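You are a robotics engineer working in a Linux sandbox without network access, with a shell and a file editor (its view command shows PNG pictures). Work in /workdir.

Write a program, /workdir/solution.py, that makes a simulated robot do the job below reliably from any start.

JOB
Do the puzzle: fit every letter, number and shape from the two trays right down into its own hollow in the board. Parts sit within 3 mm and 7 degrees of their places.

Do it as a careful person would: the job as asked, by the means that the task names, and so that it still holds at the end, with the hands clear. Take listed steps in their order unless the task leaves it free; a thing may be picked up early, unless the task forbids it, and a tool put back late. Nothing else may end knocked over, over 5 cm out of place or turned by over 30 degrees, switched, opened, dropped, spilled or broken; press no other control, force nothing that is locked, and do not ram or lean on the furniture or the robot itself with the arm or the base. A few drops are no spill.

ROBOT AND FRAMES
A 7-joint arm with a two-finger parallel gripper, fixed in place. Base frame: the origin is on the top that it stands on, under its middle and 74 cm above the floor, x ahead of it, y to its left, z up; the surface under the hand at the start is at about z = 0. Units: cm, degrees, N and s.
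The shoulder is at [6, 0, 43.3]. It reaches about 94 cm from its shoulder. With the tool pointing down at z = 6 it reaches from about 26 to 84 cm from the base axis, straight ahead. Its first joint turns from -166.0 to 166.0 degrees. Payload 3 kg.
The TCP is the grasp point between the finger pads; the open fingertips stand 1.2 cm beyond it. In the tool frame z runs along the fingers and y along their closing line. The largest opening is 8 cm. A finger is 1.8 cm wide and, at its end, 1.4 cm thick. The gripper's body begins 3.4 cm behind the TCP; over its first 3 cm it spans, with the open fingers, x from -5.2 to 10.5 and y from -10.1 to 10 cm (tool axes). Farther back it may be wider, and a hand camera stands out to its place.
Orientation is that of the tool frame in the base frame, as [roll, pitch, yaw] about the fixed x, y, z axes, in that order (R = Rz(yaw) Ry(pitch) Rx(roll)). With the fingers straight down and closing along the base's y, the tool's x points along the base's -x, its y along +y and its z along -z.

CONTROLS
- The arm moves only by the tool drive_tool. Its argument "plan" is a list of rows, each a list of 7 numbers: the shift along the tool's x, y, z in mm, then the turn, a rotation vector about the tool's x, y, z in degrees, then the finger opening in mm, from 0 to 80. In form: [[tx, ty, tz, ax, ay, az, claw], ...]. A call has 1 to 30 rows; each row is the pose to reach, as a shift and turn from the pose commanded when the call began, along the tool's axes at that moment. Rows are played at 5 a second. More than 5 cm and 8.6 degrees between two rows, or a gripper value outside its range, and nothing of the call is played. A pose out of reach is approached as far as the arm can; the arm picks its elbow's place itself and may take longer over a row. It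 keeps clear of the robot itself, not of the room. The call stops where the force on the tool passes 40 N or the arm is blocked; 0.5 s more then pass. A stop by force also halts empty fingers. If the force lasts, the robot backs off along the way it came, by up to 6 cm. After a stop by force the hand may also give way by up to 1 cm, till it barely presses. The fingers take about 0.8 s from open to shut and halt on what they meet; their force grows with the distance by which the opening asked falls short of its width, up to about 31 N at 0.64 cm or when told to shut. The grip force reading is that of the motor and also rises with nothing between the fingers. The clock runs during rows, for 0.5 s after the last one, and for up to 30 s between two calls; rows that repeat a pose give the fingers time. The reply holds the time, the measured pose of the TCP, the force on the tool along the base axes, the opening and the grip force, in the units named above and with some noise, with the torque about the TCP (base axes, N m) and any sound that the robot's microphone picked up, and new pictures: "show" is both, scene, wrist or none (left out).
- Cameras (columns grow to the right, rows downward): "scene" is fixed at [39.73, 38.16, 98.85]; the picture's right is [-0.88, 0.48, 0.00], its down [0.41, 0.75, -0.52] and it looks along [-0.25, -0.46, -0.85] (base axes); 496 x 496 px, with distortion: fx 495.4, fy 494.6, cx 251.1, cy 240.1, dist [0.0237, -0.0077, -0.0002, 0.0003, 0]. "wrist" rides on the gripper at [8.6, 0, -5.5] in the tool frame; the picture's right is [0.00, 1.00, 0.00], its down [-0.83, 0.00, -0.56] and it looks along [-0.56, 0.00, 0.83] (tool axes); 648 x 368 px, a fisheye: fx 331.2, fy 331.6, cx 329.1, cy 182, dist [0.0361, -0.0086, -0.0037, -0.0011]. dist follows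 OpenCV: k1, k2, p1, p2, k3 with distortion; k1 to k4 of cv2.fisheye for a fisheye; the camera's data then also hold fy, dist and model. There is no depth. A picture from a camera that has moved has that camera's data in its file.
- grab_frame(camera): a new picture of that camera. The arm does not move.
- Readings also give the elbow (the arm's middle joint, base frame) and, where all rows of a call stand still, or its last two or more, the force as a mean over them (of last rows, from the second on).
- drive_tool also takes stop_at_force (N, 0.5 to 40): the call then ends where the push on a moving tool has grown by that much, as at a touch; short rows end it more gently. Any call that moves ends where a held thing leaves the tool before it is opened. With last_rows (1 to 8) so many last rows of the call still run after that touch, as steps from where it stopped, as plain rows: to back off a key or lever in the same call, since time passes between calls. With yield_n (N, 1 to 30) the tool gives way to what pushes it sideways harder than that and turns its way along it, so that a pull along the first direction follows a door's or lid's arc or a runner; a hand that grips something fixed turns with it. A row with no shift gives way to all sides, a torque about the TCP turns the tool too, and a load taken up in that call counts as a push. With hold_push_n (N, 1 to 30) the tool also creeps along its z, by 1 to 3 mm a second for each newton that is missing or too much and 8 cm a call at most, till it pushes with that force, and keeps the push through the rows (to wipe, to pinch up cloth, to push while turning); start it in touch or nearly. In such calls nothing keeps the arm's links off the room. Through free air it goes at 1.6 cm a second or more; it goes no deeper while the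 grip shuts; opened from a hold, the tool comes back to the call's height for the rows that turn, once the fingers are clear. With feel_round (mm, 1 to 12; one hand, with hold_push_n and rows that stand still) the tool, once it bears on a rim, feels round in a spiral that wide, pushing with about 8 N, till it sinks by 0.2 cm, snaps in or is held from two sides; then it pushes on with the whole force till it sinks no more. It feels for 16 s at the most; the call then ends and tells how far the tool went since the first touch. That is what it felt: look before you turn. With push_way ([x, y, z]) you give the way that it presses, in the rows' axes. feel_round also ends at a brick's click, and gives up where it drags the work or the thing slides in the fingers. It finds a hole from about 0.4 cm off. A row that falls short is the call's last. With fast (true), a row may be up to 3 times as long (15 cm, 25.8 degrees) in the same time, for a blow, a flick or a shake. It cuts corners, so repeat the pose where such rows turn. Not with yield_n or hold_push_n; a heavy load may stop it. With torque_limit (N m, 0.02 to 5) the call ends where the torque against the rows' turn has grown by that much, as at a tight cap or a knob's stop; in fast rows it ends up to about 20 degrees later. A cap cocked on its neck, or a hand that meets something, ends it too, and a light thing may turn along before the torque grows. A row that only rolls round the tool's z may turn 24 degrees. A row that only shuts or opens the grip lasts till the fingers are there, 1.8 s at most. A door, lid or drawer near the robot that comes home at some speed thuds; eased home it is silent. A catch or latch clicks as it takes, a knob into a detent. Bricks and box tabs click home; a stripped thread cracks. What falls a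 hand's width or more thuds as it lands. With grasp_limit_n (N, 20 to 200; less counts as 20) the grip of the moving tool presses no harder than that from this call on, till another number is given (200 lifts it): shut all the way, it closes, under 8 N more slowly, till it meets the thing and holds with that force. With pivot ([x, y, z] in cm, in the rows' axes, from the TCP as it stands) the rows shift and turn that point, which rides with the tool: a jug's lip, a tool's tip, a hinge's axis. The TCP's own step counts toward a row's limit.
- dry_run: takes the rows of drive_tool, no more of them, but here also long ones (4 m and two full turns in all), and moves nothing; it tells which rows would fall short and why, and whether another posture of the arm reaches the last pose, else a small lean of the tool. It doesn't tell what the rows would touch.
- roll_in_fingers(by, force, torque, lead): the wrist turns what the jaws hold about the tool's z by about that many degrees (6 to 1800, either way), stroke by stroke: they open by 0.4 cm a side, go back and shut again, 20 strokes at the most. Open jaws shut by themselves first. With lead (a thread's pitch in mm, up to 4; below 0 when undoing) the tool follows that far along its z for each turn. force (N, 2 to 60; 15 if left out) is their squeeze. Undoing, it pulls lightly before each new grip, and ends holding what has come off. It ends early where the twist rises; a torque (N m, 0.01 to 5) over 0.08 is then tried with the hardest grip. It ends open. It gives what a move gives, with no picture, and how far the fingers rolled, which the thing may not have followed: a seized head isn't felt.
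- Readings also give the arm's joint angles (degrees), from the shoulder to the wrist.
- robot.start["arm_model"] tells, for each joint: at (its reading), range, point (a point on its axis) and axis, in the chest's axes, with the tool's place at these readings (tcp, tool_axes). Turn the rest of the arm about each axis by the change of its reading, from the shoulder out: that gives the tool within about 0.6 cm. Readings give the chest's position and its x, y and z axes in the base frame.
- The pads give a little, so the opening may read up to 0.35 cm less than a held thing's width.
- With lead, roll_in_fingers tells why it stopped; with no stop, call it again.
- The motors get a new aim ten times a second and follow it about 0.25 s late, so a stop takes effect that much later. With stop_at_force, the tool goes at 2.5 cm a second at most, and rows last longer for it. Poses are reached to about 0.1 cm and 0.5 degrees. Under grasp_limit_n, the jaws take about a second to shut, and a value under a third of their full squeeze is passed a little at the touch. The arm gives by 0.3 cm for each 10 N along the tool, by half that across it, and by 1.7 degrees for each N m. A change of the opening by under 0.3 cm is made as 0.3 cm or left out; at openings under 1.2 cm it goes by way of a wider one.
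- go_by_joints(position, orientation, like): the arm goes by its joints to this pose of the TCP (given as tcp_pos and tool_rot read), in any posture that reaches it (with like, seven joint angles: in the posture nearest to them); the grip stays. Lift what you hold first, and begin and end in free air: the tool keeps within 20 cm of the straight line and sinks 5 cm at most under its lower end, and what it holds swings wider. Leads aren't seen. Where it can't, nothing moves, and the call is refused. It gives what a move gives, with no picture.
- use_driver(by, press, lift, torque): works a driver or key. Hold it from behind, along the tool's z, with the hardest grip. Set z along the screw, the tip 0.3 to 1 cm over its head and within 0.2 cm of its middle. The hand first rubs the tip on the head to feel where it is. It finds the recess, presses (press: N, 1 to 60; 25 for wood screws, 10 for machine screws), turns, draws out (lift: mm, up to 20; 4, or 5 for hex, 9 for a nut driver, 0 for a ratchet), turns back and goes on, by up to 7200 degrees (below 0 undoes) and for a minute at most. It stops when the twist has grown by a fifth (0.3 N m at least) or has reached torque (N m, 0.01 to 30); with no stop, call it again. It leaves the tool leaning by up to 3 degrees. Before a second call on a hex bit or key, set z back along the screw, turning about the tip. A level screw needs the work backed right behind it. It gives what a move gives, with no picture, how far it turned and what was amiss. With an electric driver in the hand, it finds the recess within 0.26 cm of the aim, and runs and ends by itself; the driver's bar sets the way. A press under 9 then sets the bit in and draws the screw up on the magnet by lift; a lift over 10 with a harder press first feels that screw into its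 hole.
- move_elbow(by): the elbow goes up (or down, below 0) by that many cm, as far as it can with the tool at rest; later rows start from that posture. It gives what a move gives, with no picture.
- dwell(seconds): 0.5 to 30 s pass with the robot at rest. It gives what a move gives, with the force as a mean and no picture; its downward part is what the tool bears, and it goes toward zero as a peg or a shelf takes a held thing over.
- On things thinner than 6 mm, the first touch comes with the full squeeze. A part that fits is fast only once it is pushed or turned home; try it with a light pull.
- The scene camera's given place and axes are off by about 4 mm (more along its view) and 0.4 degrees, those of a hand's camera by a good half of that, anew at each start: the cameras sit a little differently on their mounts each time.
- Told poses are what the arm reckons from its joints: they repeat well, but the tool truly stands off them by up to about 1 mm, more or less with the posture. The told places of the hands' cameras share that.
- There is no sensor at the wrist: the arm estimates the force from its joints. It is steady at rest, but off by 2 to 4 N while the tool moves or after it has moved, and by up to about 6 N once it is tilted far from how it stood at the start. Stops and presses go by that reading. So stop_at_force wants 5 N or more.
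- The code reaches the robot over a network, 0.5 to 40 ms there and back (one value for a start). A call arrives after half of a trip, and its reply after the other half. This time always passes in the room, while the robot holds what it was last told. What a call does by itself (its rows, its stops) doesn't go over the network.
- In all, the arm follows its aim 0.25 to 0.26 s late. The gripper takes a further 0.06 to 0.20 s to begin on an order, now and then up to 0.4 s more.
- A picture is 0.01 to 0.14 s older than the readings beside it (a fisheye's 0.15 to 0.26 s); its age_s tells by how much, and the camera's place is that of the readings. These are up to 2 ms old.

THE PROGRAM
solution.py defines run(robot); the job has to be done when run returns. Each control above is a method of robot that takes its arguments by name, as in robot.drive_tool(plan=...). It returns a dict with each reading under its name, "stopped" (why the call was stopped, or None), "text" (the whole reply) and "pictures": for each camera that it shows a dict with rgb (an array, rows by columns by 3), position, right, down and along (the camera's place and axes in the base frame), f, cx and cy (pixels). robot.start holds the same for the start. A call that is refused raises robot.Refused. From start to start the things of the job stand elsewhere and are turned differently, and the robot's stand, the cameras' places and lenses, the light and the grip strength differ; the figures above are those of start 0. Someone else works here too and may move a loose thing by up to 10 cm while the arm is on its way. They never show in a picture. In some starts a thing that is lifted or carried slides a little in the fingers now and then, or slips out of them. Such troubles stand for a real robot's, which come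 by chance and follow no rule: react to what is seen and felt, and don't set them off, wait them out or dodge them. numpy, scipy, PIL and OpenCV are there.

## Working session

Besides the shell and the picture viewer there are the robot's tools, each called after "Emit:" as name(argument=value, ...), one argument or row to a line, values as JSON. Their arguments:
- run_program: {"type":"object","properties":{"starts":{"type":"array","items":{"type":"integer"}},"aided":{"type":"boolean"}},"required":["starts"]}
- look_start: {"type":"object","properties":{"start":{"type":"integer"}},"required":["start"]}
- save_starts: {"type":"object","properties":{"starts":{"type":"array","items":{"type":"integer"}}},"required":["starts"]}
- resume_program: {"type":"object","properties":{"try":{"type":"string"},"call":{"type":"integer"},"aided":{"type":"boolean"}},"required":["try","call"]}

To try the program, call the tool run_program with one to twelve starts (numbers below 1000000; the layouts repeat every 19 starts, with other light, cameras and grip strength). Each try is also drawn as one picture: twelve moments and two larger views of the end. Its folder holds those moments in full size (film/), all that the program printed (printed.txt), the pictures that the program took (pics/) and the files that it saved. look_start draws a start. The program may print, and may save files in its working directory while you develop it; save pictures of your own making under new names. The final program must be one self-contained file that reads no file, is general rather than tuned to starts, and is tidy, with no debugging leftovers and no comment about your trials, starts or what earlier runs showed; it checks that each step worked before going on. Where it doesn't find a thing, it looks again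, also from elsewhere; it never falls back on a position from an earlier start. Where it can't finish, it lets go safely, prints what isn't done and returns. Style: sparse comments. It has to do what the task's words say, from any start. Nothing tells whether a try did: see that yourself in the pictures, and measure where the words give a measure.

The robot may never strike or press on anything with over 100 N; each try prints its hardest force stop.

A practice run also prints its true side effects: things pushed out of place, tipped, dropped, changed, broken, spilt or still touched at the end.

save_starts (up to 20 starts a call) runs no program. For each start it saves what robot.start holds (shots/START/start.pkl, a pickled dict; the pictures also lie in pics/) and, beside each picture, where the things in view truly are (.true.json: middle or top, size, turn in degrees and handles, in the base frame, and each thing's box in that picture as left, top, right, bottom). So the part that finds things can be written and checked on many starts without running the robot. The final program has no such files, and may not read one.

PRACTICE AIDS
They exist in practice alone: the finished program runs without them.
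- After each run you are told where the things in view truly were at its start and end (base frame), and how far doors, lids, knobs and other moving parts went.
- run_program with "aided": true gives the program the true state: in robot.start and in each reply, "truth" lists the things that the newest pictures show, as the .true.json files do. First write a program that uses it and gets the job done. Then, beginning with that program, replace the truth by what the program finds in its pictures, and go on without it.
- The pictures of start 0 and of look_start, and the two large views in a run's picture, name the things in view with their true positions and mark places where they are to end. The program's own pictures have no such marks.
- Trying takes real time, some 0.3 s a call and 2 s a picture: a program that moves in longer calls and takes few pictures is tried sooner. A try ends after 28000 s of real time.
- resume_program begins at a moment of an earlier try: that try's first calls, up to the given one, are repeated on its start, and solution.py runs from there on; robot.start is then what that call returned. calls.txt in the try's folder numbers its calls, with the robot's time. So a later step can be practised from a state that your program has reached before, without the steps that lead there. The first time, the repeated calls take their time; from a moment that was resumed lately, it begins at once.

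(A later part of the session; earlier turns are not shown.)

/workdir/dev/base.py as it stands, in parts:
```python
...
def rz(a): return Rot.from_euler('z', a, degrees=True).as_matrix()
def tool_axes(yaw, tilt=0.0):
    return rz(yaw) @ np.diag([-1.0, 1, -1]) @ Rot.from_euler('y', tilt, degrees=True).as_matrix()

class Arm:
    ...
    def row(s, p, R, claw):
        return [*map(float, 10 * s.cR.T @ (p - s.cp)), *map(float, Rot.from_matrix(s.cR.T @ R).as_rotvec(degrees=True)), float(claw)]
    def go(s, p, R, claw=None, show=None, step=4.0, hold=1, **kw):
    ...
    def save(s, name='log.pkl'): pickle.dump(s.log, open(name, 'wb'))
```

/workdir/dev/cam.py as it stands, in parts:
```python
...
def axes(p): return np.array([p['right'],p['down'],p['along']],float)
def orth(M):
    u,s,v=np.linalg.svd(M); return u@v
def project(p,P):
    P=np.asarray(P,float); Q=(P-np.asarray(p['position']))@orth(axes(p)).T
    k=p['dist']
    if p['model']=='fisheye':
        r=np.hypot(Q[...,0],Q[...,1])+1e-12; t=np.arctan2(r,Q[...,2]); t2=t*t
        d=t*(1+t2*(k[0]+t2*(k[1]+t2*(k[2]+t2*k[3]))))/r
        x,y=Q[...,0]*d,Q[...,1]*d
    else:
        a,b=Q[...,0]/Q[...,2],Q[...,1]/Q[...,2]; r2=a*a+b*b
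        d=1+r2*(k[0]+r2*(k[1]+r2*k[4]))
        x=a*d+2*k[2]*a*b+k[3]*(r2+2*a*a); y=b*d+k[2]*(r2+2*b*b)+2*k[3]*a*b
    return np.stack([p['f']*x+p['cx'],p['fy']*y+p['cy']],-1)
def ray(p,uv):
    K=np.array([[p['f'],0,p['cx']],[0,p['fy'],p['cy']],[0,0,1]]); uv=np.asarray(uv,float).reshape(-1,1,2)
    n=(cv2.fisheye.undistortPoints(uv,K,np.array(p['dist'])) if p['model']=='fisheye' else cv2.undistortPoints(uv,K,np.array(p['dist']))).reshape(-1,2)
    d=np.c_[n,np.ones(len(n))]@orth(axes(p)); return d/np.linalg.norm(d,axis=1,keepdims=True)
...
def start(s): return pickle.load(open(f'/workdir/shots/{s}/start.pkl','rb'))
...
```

View /workdir/dev/t.png

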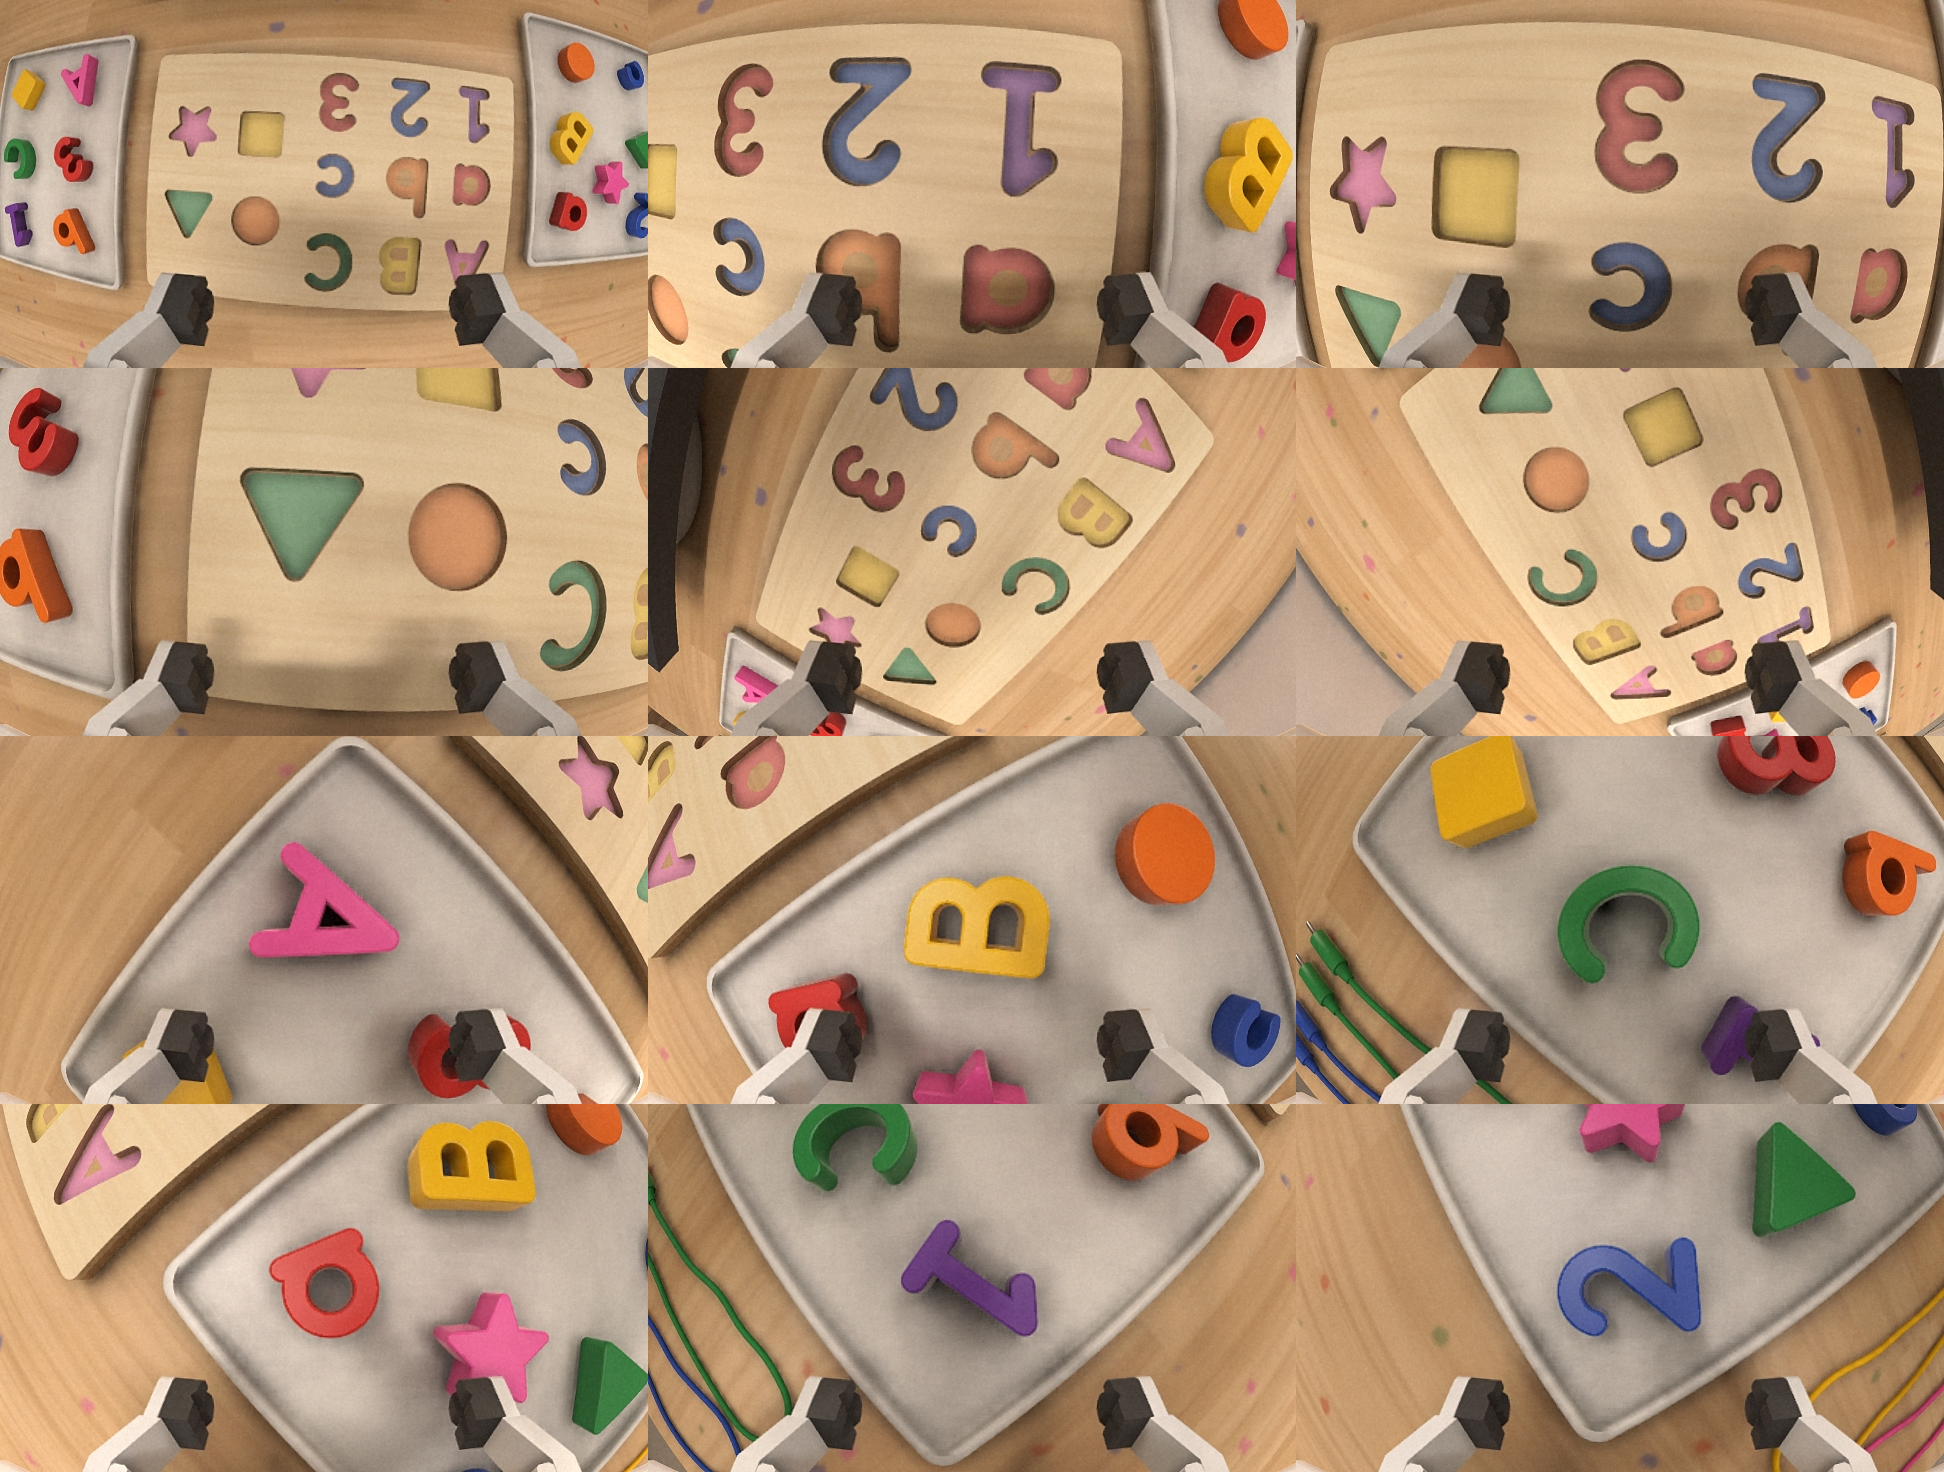

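```bash
cd /workdir/dev; cat >> cam.py <<'E'
def rot2(a):
    a=np.radians(a); return np.array([[np.cos(a),-np.sin(a)],[np.sin(a),np.cos(a)]])
def local(p,c,yaw,z,hx,hy,s):
    X,Y=np.meshgrid(np.arange(-hx*s,hx*s+1)/s,np.arange(hy*s,-hy*s-1,-1)/s)
    W=np.stack([X,Y],-1)@rot2(yaw).T+np.asarray(c)[:2]
    uv=project(p,np.concatenate([W,X[...,None]*0+z],-1)).astype(np.float32)
    return cv2.remap(p['rgb'],uv[...,0],uv[...,1],cv2.INTER_CUBIC)
E
python3 -c "
from cam import *
L=pickle.load(open('../runs/003_start2/log.pkl','rb'))
W=[d['pictures']['wrist'] for d in L if 'wrist' in d['pictures']]
T=[t for t in L[0]['truth'] if 'piece' in t['name']]
ims=[]
for i,t in enumerate(T):
    a=local(W[16+2*i],t['centre'],t['yaw'],2.5,3,3,64)
    for v in range(0,385,64):
        a[v,::3]=0;a[::3,v]=0
    ims.append(a)
ims+=[ims[0]*0]*2
cv2.imwrite('t.png',np.vstack([np.hstack(ims[j:j+5]) for j in range(0,15,5)])[...,::-1])
b=L[0]['truth'][0]
a=local(W[1],b['centre'],b['yaw'],1.6,19,13,48)
for v in range(0,a.shape[0],48): a[v,::3]=0
for v in range(0,a.shape[1],48): a[::3,v]=0
cv2.imwrite('t2.png',a[...,::-1])
"
```

```text
(no output)
```

View /workdir/dev/t.png

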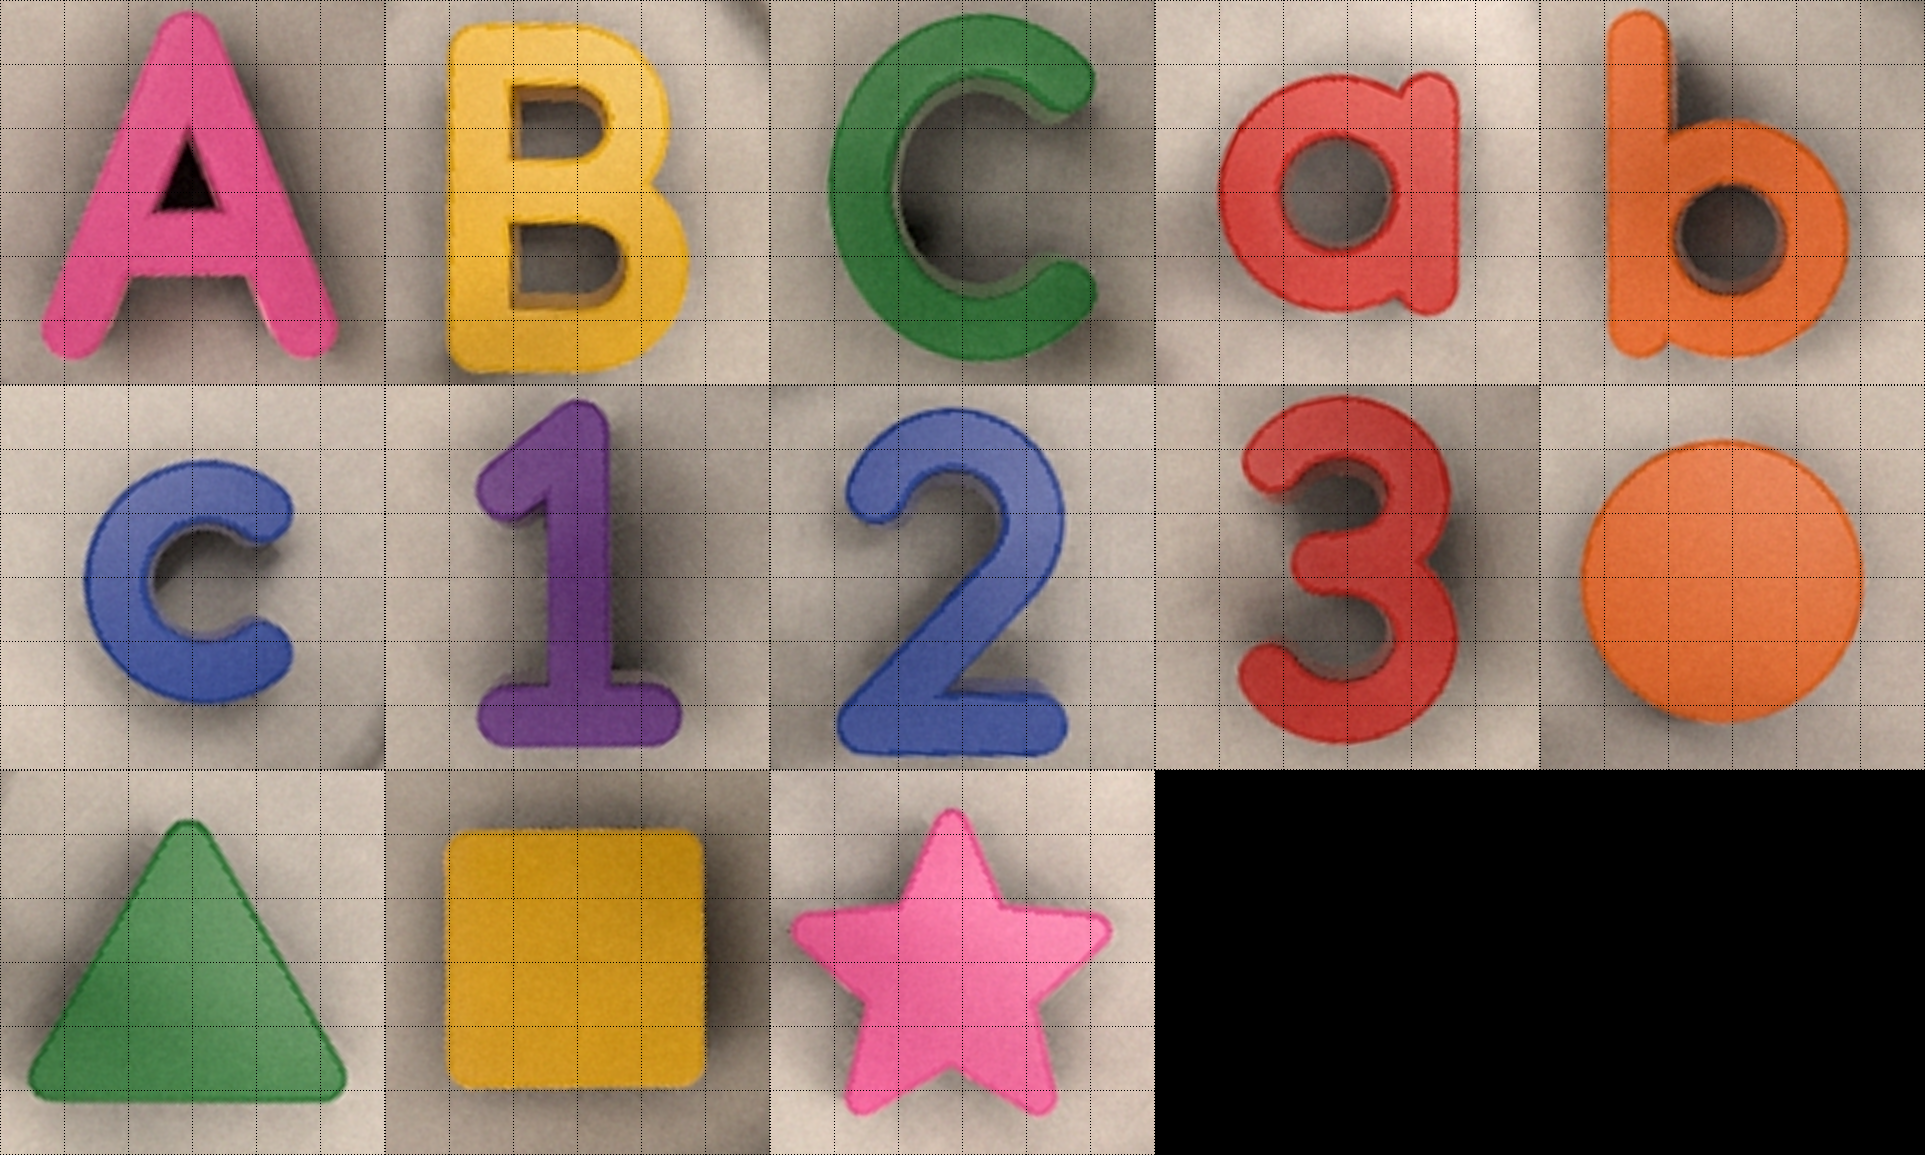

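View /workdir/dev/t2.png

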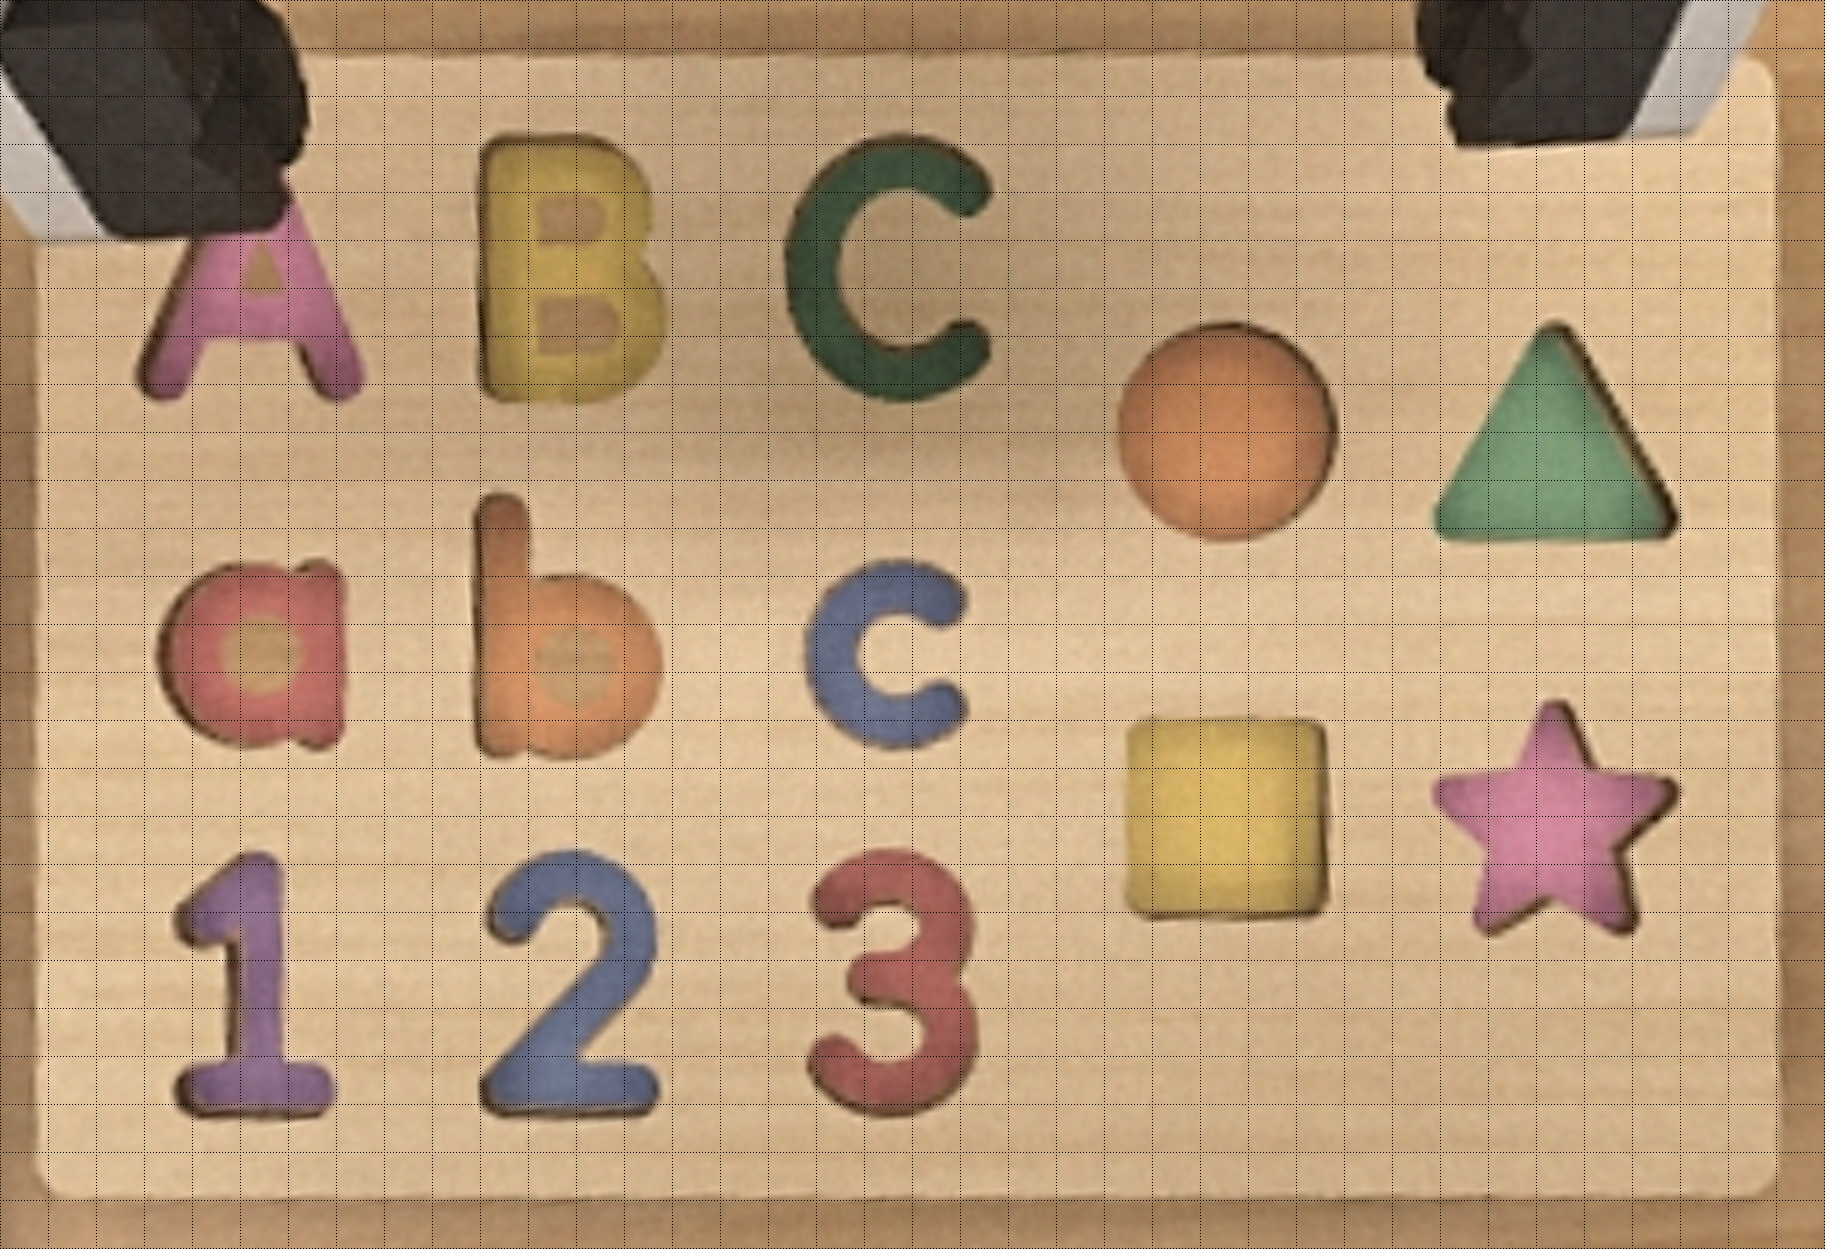

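```bash
cd /workdir/dev; cat > fitshapes.py <<'E'
from cam import *
from scipy.spatial import cKDTree
from scipy.optimize import least_squares
from scipy.spatial.transform import Rotation as Rot
from scipy.ndimage import map_coordinates, gaussian_filter1d
def arc(cx,cy,rx,ry,a0,a1):
    t=np.radians(np.linspace(a0,a1,40)); return [tuple(q) for q in np.c_[cx+rx*np.cos(t),cy+ry*np.sin(t)]]
def ngon(n,r,cy,r2=None):
    k=n*2 if r2 else n
    t=np.radians(90+360*np.arange(k+1)/k); rr=np.where(np.arange(k+1)%2,r2,r) if r2 else r
    return [tuple(q) for q in np.c_[rr*np.cos(t),cy+rr*np.sin(t)]]
M={
'A':(lambda w,y:([[(-w,-2.2),(0,2.2),(w,-2.2)],[(-1.2,y),(1.2,y)]],.5),[1.8,-.85]),
'B':(lambda x0,c1,r1,c2,r2,ym:([[(x0,ym),(x0,2.2)]+arc(c1,(2.2+ym)/2,r1,(2.2-ym)/2,90,-90)+[(x0,ym)]+arc(c2,(ym-2.2)/2,r2,(2.2+ym)/2,90,-90)+[(x0,-2.2),(x0,ym)]],.5),[-1.4,0,1.05,.2,1.2,.1]),
'C':(lambda c,r,a:([arc(c,0,r,2.2,a,360-a)],.5),[.3,1.9,48]),
'a':(lambda c,r,ry,x,h:([arc(c,0,r,ry,0,360),[(x,-h),(x,h)]],.5),[-.03,1.35,1.38,1.38,1.4]),
'b':(lambda c,r,ry,x:([arc(c,-2.2+ry,r,ry,0,360),[(x,-2.2),(x,2.2)]],.5),[.03,1.35,1.38,-1.38]),
'c':(lambda c,r,ry,a:([arc(c,0,r,ry,a,360-a)],.5),[.27,1.38,1.4,50]),
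'1':(lambda x,y,s,w:([[(x,y),(s,2.2),(s,-2.2)],[(-w,-2.2),(w,-2.2)]],.5),[-1.1,1.3,0,1.1]),
'2':(lambda c,r,ry,a0,a1,w0,w1:([arc(c,2.2-ry,r,ry,a0,a1)+[(w0,-2.2),(w1,-2.2)]],.5),[0,1.25,1.25,160,-40,-1.3,1.3]),
'3':(lambda c,r,ry,a0,c2,r2,ry2,a1,x:([arc(c,2.2-ry,r,ry,a0,-90)+[(x,2.2-2*ry)],arc(c2,-2.2+ry2,r2,ry2,90,a1)],.5),[-.1,1.15,1.05,155,-.1,1.3,1.15,-155,-.4]),
'circle':(lambda r:([arc(0,0,r-.3,r-.3,0,360)],.3),[2.2]),
'triangle':(lambda r,cy,q:([ngon(3,r,cy)],q),[2.45,-.6,.35]),
'square':(lambda w,q:([[(w,w),(-w,w),(-w,-w),(w,-w),(w,w)]],q),[1.65,.35]),
'star':(lambda r,cy,r2,q:([ngon(5,r,cy,r2)],q),[2.35,-.22,1.05,.25]),
}
FILLED=('circle','triangle','square','star')
H={'A':(-13.6,7.4),'B':(-7.1,7.4),'C':(-.5,7.4),'a':(-13.6,-.65),'b':(-7.1,0),'c':(-.5,-.65),'1':(-13.6,-7.4),'2':(-7.1,-7.4),'3':(-.5,-7.4),'circle':(6.5,4),'triangle':(13.4,4),'square':(6.5,-4),'star':(13.4,-4)}
def near(n,par,P):
    S,r=M[n][0](*par); A=np.vstack([np.array(s[:-1]) for s in S]); B=np.vstack([np.array(s[1:]) for s in S])
    d=B-A; t=np.clip(((P[:,None]-A)*d).sum(-1)/((d*d).sum(-1)+1e-12),0,1); Q=A+t[...,None]*d
    D=np.linalg.norm(P[:,None]-Q,axis=-1); i=D.argmin(1); k=np.arange(len(P))
    return D[k,i]-r,Q[k,i],r
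def contour(n,par,g,ext):
    s=25; ax=np.arange(-3.4*s,3.4*s+1)/s; P=np.stack(np.meshgrid(ax,ax),-1).reshape(-1,2)
    D,_,r=near(n,par,P); m=(D<g).reshape(len(ax),-1).astype(np.uint8)
    cs,_=cv2.findContours(m,cv2.RETR_EXTERNAL if ext or n in FILLED else cv2.RETR_LIST,cv2.CHAIN_APPROX_NONE)
    P=np.vstack([ax[c[::3,0]] for c in cs]); D,Q,r=near(n,par,P); N=(P-Q)/(D+r)[:,None]
    P=Q+N*(r+g); ok=near(n,par,P+N*.08)[0]>g+.07
    full=m.copy()
    if n in FILLED: cv2.drawContours(full,cs,-1,1,-1)
    return P[ok],N[ok],lambda X: full[np.clip(np.round((X[...,1]+3.4)*s).astype(int),0,len(ax)-1),np.clip(np.round((X[...,0]+3.4)*s).astype(int),0,len(ax)-1)]
L=pickle.load(open('../runs/003_start2/log.pkl','rb'))
W=[d['pictures']['wrist'] for d in L if 'wrist' in d['pictures']]
T=[t for t in L[0]['truth'] if 'piece' in t['name']]
fm=np.zeros((368,648),np.uint8); cv2.fillPoly(fm,[np.array([(150,265),(222,265),(222,352),(150,368),(60,368)]),np.array([(442,265),(515,265),(600,368),(500,368),(442,352)])],1)
def adj(p,c):
    q=dict(p); A=orth(axes(p)); q['position']=p['position']+c[:3]@A
    q['right'],q['down'],q['along']=Rot.from_rotvec(c[3:6],degrees=True).as_matrix().T@A; q['cx']=p['cx']+c[6];q['cy']=p['cy']+c[6]; return q
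def edges(p,P,N,k,hollow):
    uv=project(p,P); t=project(p,P+np.c_[-N[:,1],N[:,0],0*N[:,0]]*.01)-uv; nn=project(p,P+np.c_[N,0*N[:,0]]*.01)-uv
    sc=np.linalg.norm(nn,axis=1)*100
    n=np.c_[t[:,1],-t[:,0]]; n/=np.linalg.norm(n,axis=1)[:,None]; n*=np.sign((n*nn).sum(1))[:,None]
    ok=(uv[:,0]>12)&(uv[:,0]<635)&(uv[:,1]>12)&(uv[:,1]<355)&(sc>10)
    ok[ok]=fm[uv[ok,1].astype(int),uv[ok,0].astype(int)]==0
    s=np.arange(-k,k+.01,.25); X=(uv[:,None]+s[:,None]*n[:,None]).astype(np.float32)
    c=cv2.remap(p['rgb'].astype(np.float32),X[...,0],X[...,1],cv2.INTER_CUBIC)
    g=gaussian_filter1d(c,2,axis=1,order=1,mode='nearest')
    if hollow: g=g[...,1]+g[...,2]+.5*g[...,0]
    else:
        d=c[:,-1]-c[:,0]; g=(g*d[:,None]).sum(-1)/(np.linalg.norm(d,axis=1)[:,None]+1e-6)
    i=g[:,1:-1].argmax(1)+1; j=np.arange(len(g)); a,b,c=g[j,i-1],g[j,i],g[j,i+1]
    ok&=(b>3)&(b>=a)&(b>=c)
    o=s[i]+.25*.5*(a-c)/np.minimum(a-2*b+c,-1e-6)
    return (uv+o[:,None]*n)[ok],sc[ok]
def hit(p,uv,z):
    d=ray(p,uv); return (p['position']+d*((z-p['position'][2])/d[:,2])[:,None])[:,:2]
names=list(M); par={n:np.array(M[n][1],float) for n in M}; H={n:np.array(v,float) for n,v in H.items()}
cal=np.zeros(7); bp=np.array([33.6,8.3,-94.]); gap=.1; grow=0
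pp={n:np.array([*t['centre'][:2],t['yaw']]) for n,t in zip(names,T)}
vo=np.zeros((41,6))
def cam(i): return adj(W[i],cal+np.r_[vo[i],0])
BV=list(range(1,15))
for it in range(6):
    k=[7,4,3,2.5,2.5,2.5][it]
    E={};
    for n in names:
        P,N,_=contour(n,par[n],gap,True); P=(P+H[n])@rot2(bp[2]).T+bp[:2]; N=N@rot2(bp[2]).T
        for i in BV: E[n,i]=edges(cam(i),np.c_[P,0*P[:,0]+1.6],N,k,True)
    def loc(n,i,c,b): return (hit(c,E[n,i][0],1.6)-b[:2])@rot2(b[2])
    def res(x):
        out=[]
        for i in BV:
            c=adj(W[i],np.r_[x[:6],cal[6]]+np.r_[vo[i],0])
            for n in names:
                if len(E[n,i][0])>10: out.append(((near(n,par[n],loc(n,i,c,x[6:])[::3]-H[n])[0]-gap)*E[n,i][1][::3]))
        return np.r_[np.concatenate(out),x[:6]/[.2,.2,.2,.25,.25,.25]]
    if it<3:
        r=least_squares(res,np.r_[cal[:6],bp],loss='soft_l1',f_scale=.5,max_nfev=6); cal[:6]=r.x[:6]; bp=r.x[6:]
        print('cal',cal.round(3),bp.round(3),np.median(abs(r.fun)))
    else:
        for i in BV:
            def rv(x):
                c=adj(W[i],cal+np.r_[x,0])
                return np.r_[np.concatenate([(near(n,par[n],loc(n,i,c,bp)[::2]-H[n])[0]-gap)*E[n,i][1][::2] for n in names if len(E[n,i][0])>10]),x/.02]
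            r=least_squares(rv,vo[i],loss='soft_l1',f_scale=.5,max_nfev=5); vo[i]=r.x
            if it==5: print(i,r.x.round(3),np.median(abs(r.fun)).round(3))
    gs=[]
    for j,n in enumerate(names):
        Ph=np.vstack([loc(n,i,cam(i),bp) for i in BV if len(E[n,i][0])]); wh=np.concatenate([E[n,i][1] for i in BV])
        P,N,inside=contour(n,par[n],0,False); Pp=[];wp=[]
        for i in (15+2*j,16+2*j):
            c=cam(i); C=(c['position'][:2]-pp[n][:2])@rot2(pp[n][2]); d=(P-C)*2/(c['position'][2]-2.5)
            ok=((P-C)*N).sum(1)>0
            for t in (.3,.6,1): ok&=inside(P+N*.12+d*t)==0
            Pw=P[ok]@rot2(pp[n][2]).T+pp[n][:2]
            uv,sc=edges(c,np.c_[Pw,0*Pw[:,0]+2.5],N[ok]@rot2(pp[n][2]).T,k,False); Pp.append(hit(c,uv,2.5));wp.append(sc)
        Pp=np.vstack(Pp);wp=np.concatenate(wp); m=len(par[n])
        def rs(x):
            q=x[:m] if it>1 else par[n]
            return np.r_[(near(n,q,Ph-x[m:m+2])[0]-x[-1])*wh,(near(n,q,(Pp-x[m+2:m+4])@rot2(x[m+4]))[0]-grow)*wp*2,(x[:m]-M[n][1])/np.where(np.abs(M[n][1])>10,10,.1),(x[m+4]-T[j]['yaw'])*.3]
        r=least_squares(rs,np.r_[par[n],H[n],pp[n],gap],loss='soft_l1',f_scale=.5,max_nfev=10); x=r.x
        if it>1: par[n]=x[:m]
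        H[n]=x[m:m+2]; pp[n]=x[m+2:m+5]; gs.append(x[-1])
        if it==5: print(n,par[n].round(3),'H',H[n].round(3),'gap %.3f'%x[-1],'pp',(pp[n]-[*T[j]['centre'][:2],T[j]['yaw']]).round(2),'res %.2f %.2f'%(np.median(abs(r.fun[:len(wh)])),np.median(abs(r.fun[len(wh):]))/2),'bias %.2f'%(np.median(r.fun[len(wh):])/2),'box',P.min(0).round(2),P.max(0).round(2))
    gap=np.median(gs); print(it,'gap',gap)
pickle.dump((par,H,cal,bp,pp),open('fit.pkl','wb'))
E
time python3 fitshapes.py
```

```text
cal [-0.037 -0.135  0.233 -0.252 -0.057  0.092  0.   ] [ 33.582   8.26  -94.031] 0.5137093673411501
0 gap 0.08611627930858029
cal [-0.036 -0.135  0.241 -0.248 -0.048  0.101  0.   ] [ 33.582   8.263 -94.043] 0.22270583951426942
1 gap 0.08596902485579222
cal [-0.037 -0.135  0.243 -0.249 -0.047  0.102  0.   ] [ 33.582   8.264 -94.047] 0.22380173971446712
2 gap 0.09652875446225515
3 gap 0.09640416759593372
4 gap 0.0963193729608628
1 [ 0.01   0.005  0.008 -0.001  0.004  0.001] 0.177
2 [ 0.007  0.001  0.013  0.008  0.002 -0.006] 0.195
3 [ 0.    -0.003 -0.002  0.002 -0.005  0.002] 0.215
4 [-0.003 -0.003  0.002  0.007  0.005  0.012] 0.193
5 [ 0.     0.002 -0.01   0.002 -0.005  0.007] 0.224
6 [ 0.009  0.002  0.022  0.003  0.011 -0.003] 0.188
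7 [-0.014 -0.002  0.001  0.005 -0.     0.005] 0.202
8 [ 0.001  0.019  0.011 -0.     0.002 -0.004] 0.17
9 [-0.002 -0.003 -0.001  0.004  0.004  0.006] 0.198
10 [ 0.002 -0.001  0.002  0.001  0.001 -0.008] 0.192
11 [ 0.007  0.    -0.011  0.003  0.006  0.007] 0.196
12 [-0.007  0.011 -0.011 -0.005 -0.002  0.002] 0.172
13 [-0.01   0.001 -0.022 -0.     0.002 -0.037] 0.175
14 [-0.01  -0.003  0.01   0.    -0.002 -0.005] 0.185
A [ 1.787 -0.902] H [-13.678   7.395] gap 0.089 pp [-0.02  0.12  0.3 ] res 0.14 0.29 bias -0.22 box [-2.29 -2.7 ] [2.29 2.7 ]
B [-1.346 -0.032  1.102  0.19   1.174  0.096] H [-7.012  7.391] gap 0.103 pp [ 0.04  0.07 -0.27] res 0.18 0.24 bias -0.16 box [-1.85 -2.7 ] [1.86 2.7 ]
C [ 0.3    1.886 48.216] H [-0.486  7.386] gap 0.088 pp [-0.01  0.08  0.19] res 0.16 0.45 bias -0.45 box [-2.08 -2.7 ] [2.06 2.7 ]
a [-0.01   1.333  1.325  1.36   1.371] H [-13.66   -0.602] gap 0.111 pp [ 0.01  0.05 -0.33] res 0.12 0.14 bias -0.02 box [-1.84 -1.87] [1.86 1.87]
b [ 0.016  1.338  1.338 -1.366] H [-7.103e+00  3.000e-03] gap 0.096 pp [0.01 0.12 0.14] res 0.18 0.21 bias -0.20 box [-1.87 -2.7 ] [1.85 2.7 ]
c [ 0.27   1.394  1.392 52.733] H [-0.552 -0.606] gap 0.089 pp [ 0.02  0.01 -0.04] res 0.15 0.32 bias -0.31 box [-1.62 -1.89] [1.61 1.89]
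1 [-1.068  1.291  0.008  1.08 ] H [-13.589  -7.399] gap 0.089 pp [-0.03  0.02  0.55] res 0.17 0.37 bias -0.34 box [-1.58 -2.7 ] [1.58 2.7 ]
2 [ 3.0000e-03  1.2330e+00  1.2560e+00  1.5972e+02 -4.2810e+01 -1.2800e+00
  1.2760e+00] H [-7.082 -7.398] gap 0.090 pp [ 0.02  0.06 -0.07] res 0.15 0.34 bias -0.33 box [-1.78 -2.7 ] [1.78 2.7 ]
3 [-1.04000e-01  1.18700e+00  1.05200e+00  1.49656e+02 -1.06000e-01
  1.28600e+00  1.15500e+00 -1.49488e+02 -3.90000e-01] H [-0.377 -7.4  ] gap 0.090 pp [-0.01  0.08  0.25] res 0.14 0.38 bias -0.38 box [-1.71 -2.7 ] [1.68 2.7 ]
circle [2.176] H [6.513 3.986] gap 0.110 pp [-0.03  0.06 -0.33] res 0.13 0.23 bias -0.01 box [-2.17 -2.17] [2.17 2.17]
triangle [ 2.384 -0.6    0.383] H [13.306  3.986] gap 0.108 pp [-0.   -0.01 -0.19] res 0.13 0.29 bias 0.01 box [-2.44 -2.18] [2.45 2.16]
square [1.572 0.409] H [ 6.51  -4.006] gap 0.109 pp [-0.02  0.04  0.29] res 0.15 0.21 bias -0.01 box [-1.98 -1.98] [1.98 1.98]
star [ 2.286 -0.22   1.059  0.285] H [13.302 -3.986] gap 0.105 pp [-0.03  0.07 -0.36] res 0.13 0.26 bias -0.02 box [-2.46 -2.36] [2.46 2.35]
5 gap 0.09619061279403571
real	0m40.463s
user	0m53.882s
sys	0m2.689s
```

```bash
cd /workdir; cat dev/base.py > solution.py; cat >> solution.py <<'E'

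def run(robot):
    a = Arm(robot)
    T = {t['name']: t for t in robot.start['truth']}
    a.go([40, 25, 25], tool_axes(45, 30))
    for p, yaw, tilt in [([0,20,9],90,45),([0,23.5,9],90,45),([0,25,9],90,45),([0,27,9],90,45),([5,28,3],90,20),([5,32,3],90,0),([5,34,3],90,0),([5,36,3],90,0),([17,19,3],0,20),([17,19,3],0,25),([17,19,3],0,30),([17,26,3],0,20),([17,26,3],0,10),([20.3,-.7,3],0,35),([20.3,-.7,3],0,40),([20.3,-.7,3],0,45),([20.3,-.7,3],0,50),([22,-.7,3],0,35),([24,-.7,3],0,25),([26,-.7,3],0,10),([28,-.7,3],0,0)]:
        R = tool_axes(yaw, tilt); r = np.array(p, float) + rz(yaw) @ [12, 0, 8]
        d = robot.dry_run(plan=[a.row(r, tool_axes(yaw, 45), 50), a.row(np.array(p,float), R, 50)])
        print(p, yaw, tilt, d['text'][:160])
    s = robot.start['pictures']['scene']
    q = s['position'] + s['along'] * 52
    print(q)
    for yaw, tilt in ((0, 0), (45, 0), (90, 0), (20, 50)):
        a.go([32, 40, 38], tool_axes(yaw, tilt), claw=40, show='both', hold=4)
    a.go([32, 40, 38], tool_axes(0, 0), claw=0, show='both', hold=8)
    a.go([32, 40, 38], tool_axes(0, 0), claw=20, show='both', hold=8)
    c = np.array([33.582, 8.264, 0]); Rb = rz(-94.047)
    def job(p, yaw, h, tilt, w):
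        R = tool_axes(yaw, tilt); t = np.radians(tilt)
        z = 2.5 - 0.8 + 1.2 * np.cos(t) + 0.9 * abs(np.sin(t))
        dx = (1.2 * np.sin(t) - 0.9 * np.cos(t) * (tilt > 0)) * 0.7
        off = rz(yaw) @ [dx, 0, 0]
        p = np.array([*p, z]) + off
        a.go(p + [0, 0, 6], R, claw=w + 12, show='wrist', hold=2)
        a.go(p, R, show='wrist', stop_at_force=8, hold=2)
        a.go(p, R, claw=0, show='wrist', hold=4)
        a.go(p + [0, 0, 4], R, show='wrist', hold=2)
        R = tool_axes(-4.047, tilt); off = rz(-4.047) @ [dx, 0, 0]
        p = c + Rb @ [*h, 0] + [0, 0, z + 1.1] + off
        a.go(p + [0, 0, 3], R, hold=1)
        a.go(p + [0, 0, .5], R, show='wrist', hold=2)
        print([t for t in a.d['truth'] if t['centre'][2] > 1.6 and 'piece' in t['name']])
        a.go(p + [0, 0, .5] + (p + [0, 0, .5] - a.p), R, hold=2)
        print('want', p)
        a.go(a.cp - [0, 0, 2], R, step=.25, stop_at_force=8, show='wrist'); print(a.d['text'])
        a.go(a.cp, a.cR, claw=w + 8, hold=4, show='wrist')
        a.go(a.cp + [0, 0, 5], a.cR, hold=2, show='wrist')
        print([t for t in a.d['truth'] if np.hypot(*(t['centre'][:2] - p[:2])) < 2])
    job([20.07, 36.56], 30, [6.513, 3.986], 0, 44)
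    job([21.68, -29.96], -34.8, [6.51, -4.006], 35, 40)
    job([28.74, 34.37], -40.27, [-7.012, 7.391], 25, 38)
    job([30.29, -30.52], 48.19, [-.486, 7.386], 15, 42)
    a.go(a.cp * [1,1,0] + [0,0,25], a.cR)
    a.save()
E
```

```text
(no output)
```

Emit:
run_program(
  starts=[2],
  aided=true,
)

```text
start 2: the program ran to its end; ended at 99 s after 69 calls; force stops 0; side effects: none; picture: runs/004_start2/film.png
truly, at the start (base frame, cm): puzzle board middle [33.6, 8.3, 0.8], turned -94.0 degrees; capital a piece middle [22.4, -19.7, 1.5], turned -70.0 degrees; capital b piece middle [28.7, 34.3, 1.5], turned -130.0 degrees; capital c piece middle [30.3, -30.6, 1.5], turned -42.0 degrees; small a piece middle [37.0, 34.2, 1.5], turned -109.0 degrees; small b piece middle [39.5, -20.8, 1.5], turned -61.0 degrees; small c piece middle [20.2, 47.1, 1.5], turned -150.0 degrees; number one piece middle [38.9, -31.2, 1.5], turned -79.0 degrees; number two piece middle [38.1, 47.6, 1.5], turned -119.0 degrees; number three piece middle [31.0, -20.3, 1.5], turned -50.0 degrees; circle piece middle [20.1, 36.5, 1.5], turned -92.0 degrees; triangle piece middle [29.9, 48.2, 1.5], turned -71.0 degrees; square piece middle [21.7, -30.0, 1.5], turned -125.0 degrees; star piece middle [33.9, 41.0, 1.5], turned -80.0 degrees; left puzzle tray middle [29.1, 41.2, 0.8], turned -92.0 degrees; yellow lead middle [29.1, 60.0, 0.3]
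truly, at the end (base frame, cm): puzzle board middle [33.6, 8.3, 0.8], turned -94.0 degrees; capital a piece middle [22.4, -19.7, 1.5], turned -70.0 degrees; capital b piece middle [41.5, 14.7, 2.0], turned -95.0 degrees; capital c piece middle [40.4, 6.7, 2.6], turned -104.0 degrees; small a piece middle [37.0, 34.2, 1.5], turned -109.0 degrees; small b piece middle [39.5, -20.8, 1.5], turned -61.0 degrees; small c piece middle [20.2, 47.1, 1.5], turned -150.0 degrees; number one piece middle [38.9, -31.2, 1.5], turned -79.0 degrees; number two piece middle [38.1, 47.6, 1.5], turned -119.0 degrees; number three piece middle [31.0, -20.3, 1.5], turned -50.0 degrees; circle piece middle [37.1, 1.5, 2.0], turned -127.0 degrees; triangle piece middle [29.9, 48.2, 1.5], turned -71.0 degrees; square piece middle [29.2, 2.1, 2.0], turned -94.0 degrees; star piece middle [33.9, 41.0, 1.5], turned -80.0 degrees; left puzzle tray middle [29.1, 41.2, 0.8], turned -92.0 degrees; right puzzle tray middle [30.6, -25.4, 0.8], turned -94.0 degrees
.0 t 87.5 [-47.0, 31.2, -9.2, 143.2, -75.3, 10.0, -28.0]
go [40.59  8.26  7.19] err [-0.04  0.01 -0.05] [ 0.2   0.09 -0.  ] F [1.8, 1.2, 0.4] w 1.13 37.8 t 90.6 [-19.6, 31.8, 23.0, 147.9, -30.5, 20.4, 36.0]
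go [40.59  8.26  4.69] err [ 0.01  0.01 -0.05] [ 0.2   0.09 -0.  ] F [0.1, 0.3, 0.8] w 1.13 38.3 t 91.7 [-16.0, 36.2, 18.8, 145.5, -33.0, 17.7, 37.9]
[{'name': 'capital b piece', 'centre': [41.5, 14.7, 2.0], 'size': [3.8, 5.4, 2.0], 'yaw': -95.0, 'tilt': 0, 'foot_top_z': [1.0, 3.0]}, {'name': 'capital c piece', 'centre': [40.5, 6.8, 3.2], 'size': [4.2, 5.4, 2.0], 'yaw': -104.0, 'tilt': 1, 'foot_top_z': [2.2, 4.3]}, {'name': 'circle piece', 'centre': [37.1, 1.5, 2.0], 'size': [4.4, 4.4, 2.0], 'yaw': -127.0, 'tilt': 0, 'foot_top_z': [1.0, 3.0]}, {'name': 'square piece', 'centre': [29.2, 2.1, 2.0], 'size': [4.0, 4.0, 2.0], 'yaw': -94.0, 'tilt': 0, 'foot_top_z': [1.0, 3.0]}]
go [40.59  8.24  4.74] err [ 0.02  0.03 -0.09] [ 0.2   0.09 -0.  ] F [0.2, 0.3, 0.7] w 1.13 38.3 t 92.8 [-16.0, 36.2, 18.8, 145.5, -33.0, 17.8, 37.9]
want [40.59373229  8.25512657  4.19204813]
STOPPED stopped in row 5: the force on the tool changed by as much as was asked; the commanded pose now lies on the row's line, as far along as the tool got
go [40.59  8.24  2.74] err [0.   0.01 1.33] [0.1  0.09 0.02] F [0.0, 0.0, 3.2] w 1.13 37.8 t 94.3 [-15.1, 37.3, 17.8, 145.0, -33.5, 17.1, 38.2]
clock: 94.3
tcp_pos: [40.59, 8.25, 4.07]
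tool_rot: [179.9, -15.1, 176.0]
force: [0.0, 0.0, 3.2]
wrist_torque: [-0.06, -0.05, 0.0]
gripper_width: 1.13
grasp_force: 37.8
joint angles: [-15.1, 37.3, 17.8, 145.0, -33.5, 17.1, 38.2]
elbow: [31.21, -4.21, 63.71]
joints allow a turn about the tool's z of: [150.0, -270.0]
chest position: [-0.0, -0.01, 43.3]
chest axes: [[1.0, 0.0, 0.0], [0.0, 1.0, 0.0], [0.0, 0.0, 1.0]]
stopped in row 5: the force on the tool changed by as much as was asked; the commanded pose now lies on the row's line, as far along as the tool got
go [40.59  8.25  4.07] err [0. 0. 0.] [0. 0. 0.] F [0.3, 0.0, 2.2] w 4.95 0.0 t 96.3 [-15.1, 37.3, 17.8, 145.0, -33.5, 17.1, 38.2]
go [40.59  8.25  9.07] err [ 0.01 -0.05 -0.03] [0. 0. 0.] F [2.1, 1.1, 0.6] w 4.95 0.1 t 97.6 [-22.0, 28.2, 26.1, 149.4, -27.2, 22.4, 33.7]
[{'name': 'capital c piece', 'centre': [40.4, 6.7, 2.6], 'size': [4.2, 5.4, 2.0], 'yaw': -104.0, 'tilt': 0, 'foot_top_z': [1.6, 3.6]}]
go [40.59  8.25 25.  ] err [-0.04 -0.06  0.03] [ 0.09 -0.11 -0.03] F [0.7, -0.1, 0.2] w 4.95 0.1 t 99.1 [-36.2, -8.8, 49.5, 153.9, 14.9, 47.5, 4.4]
```

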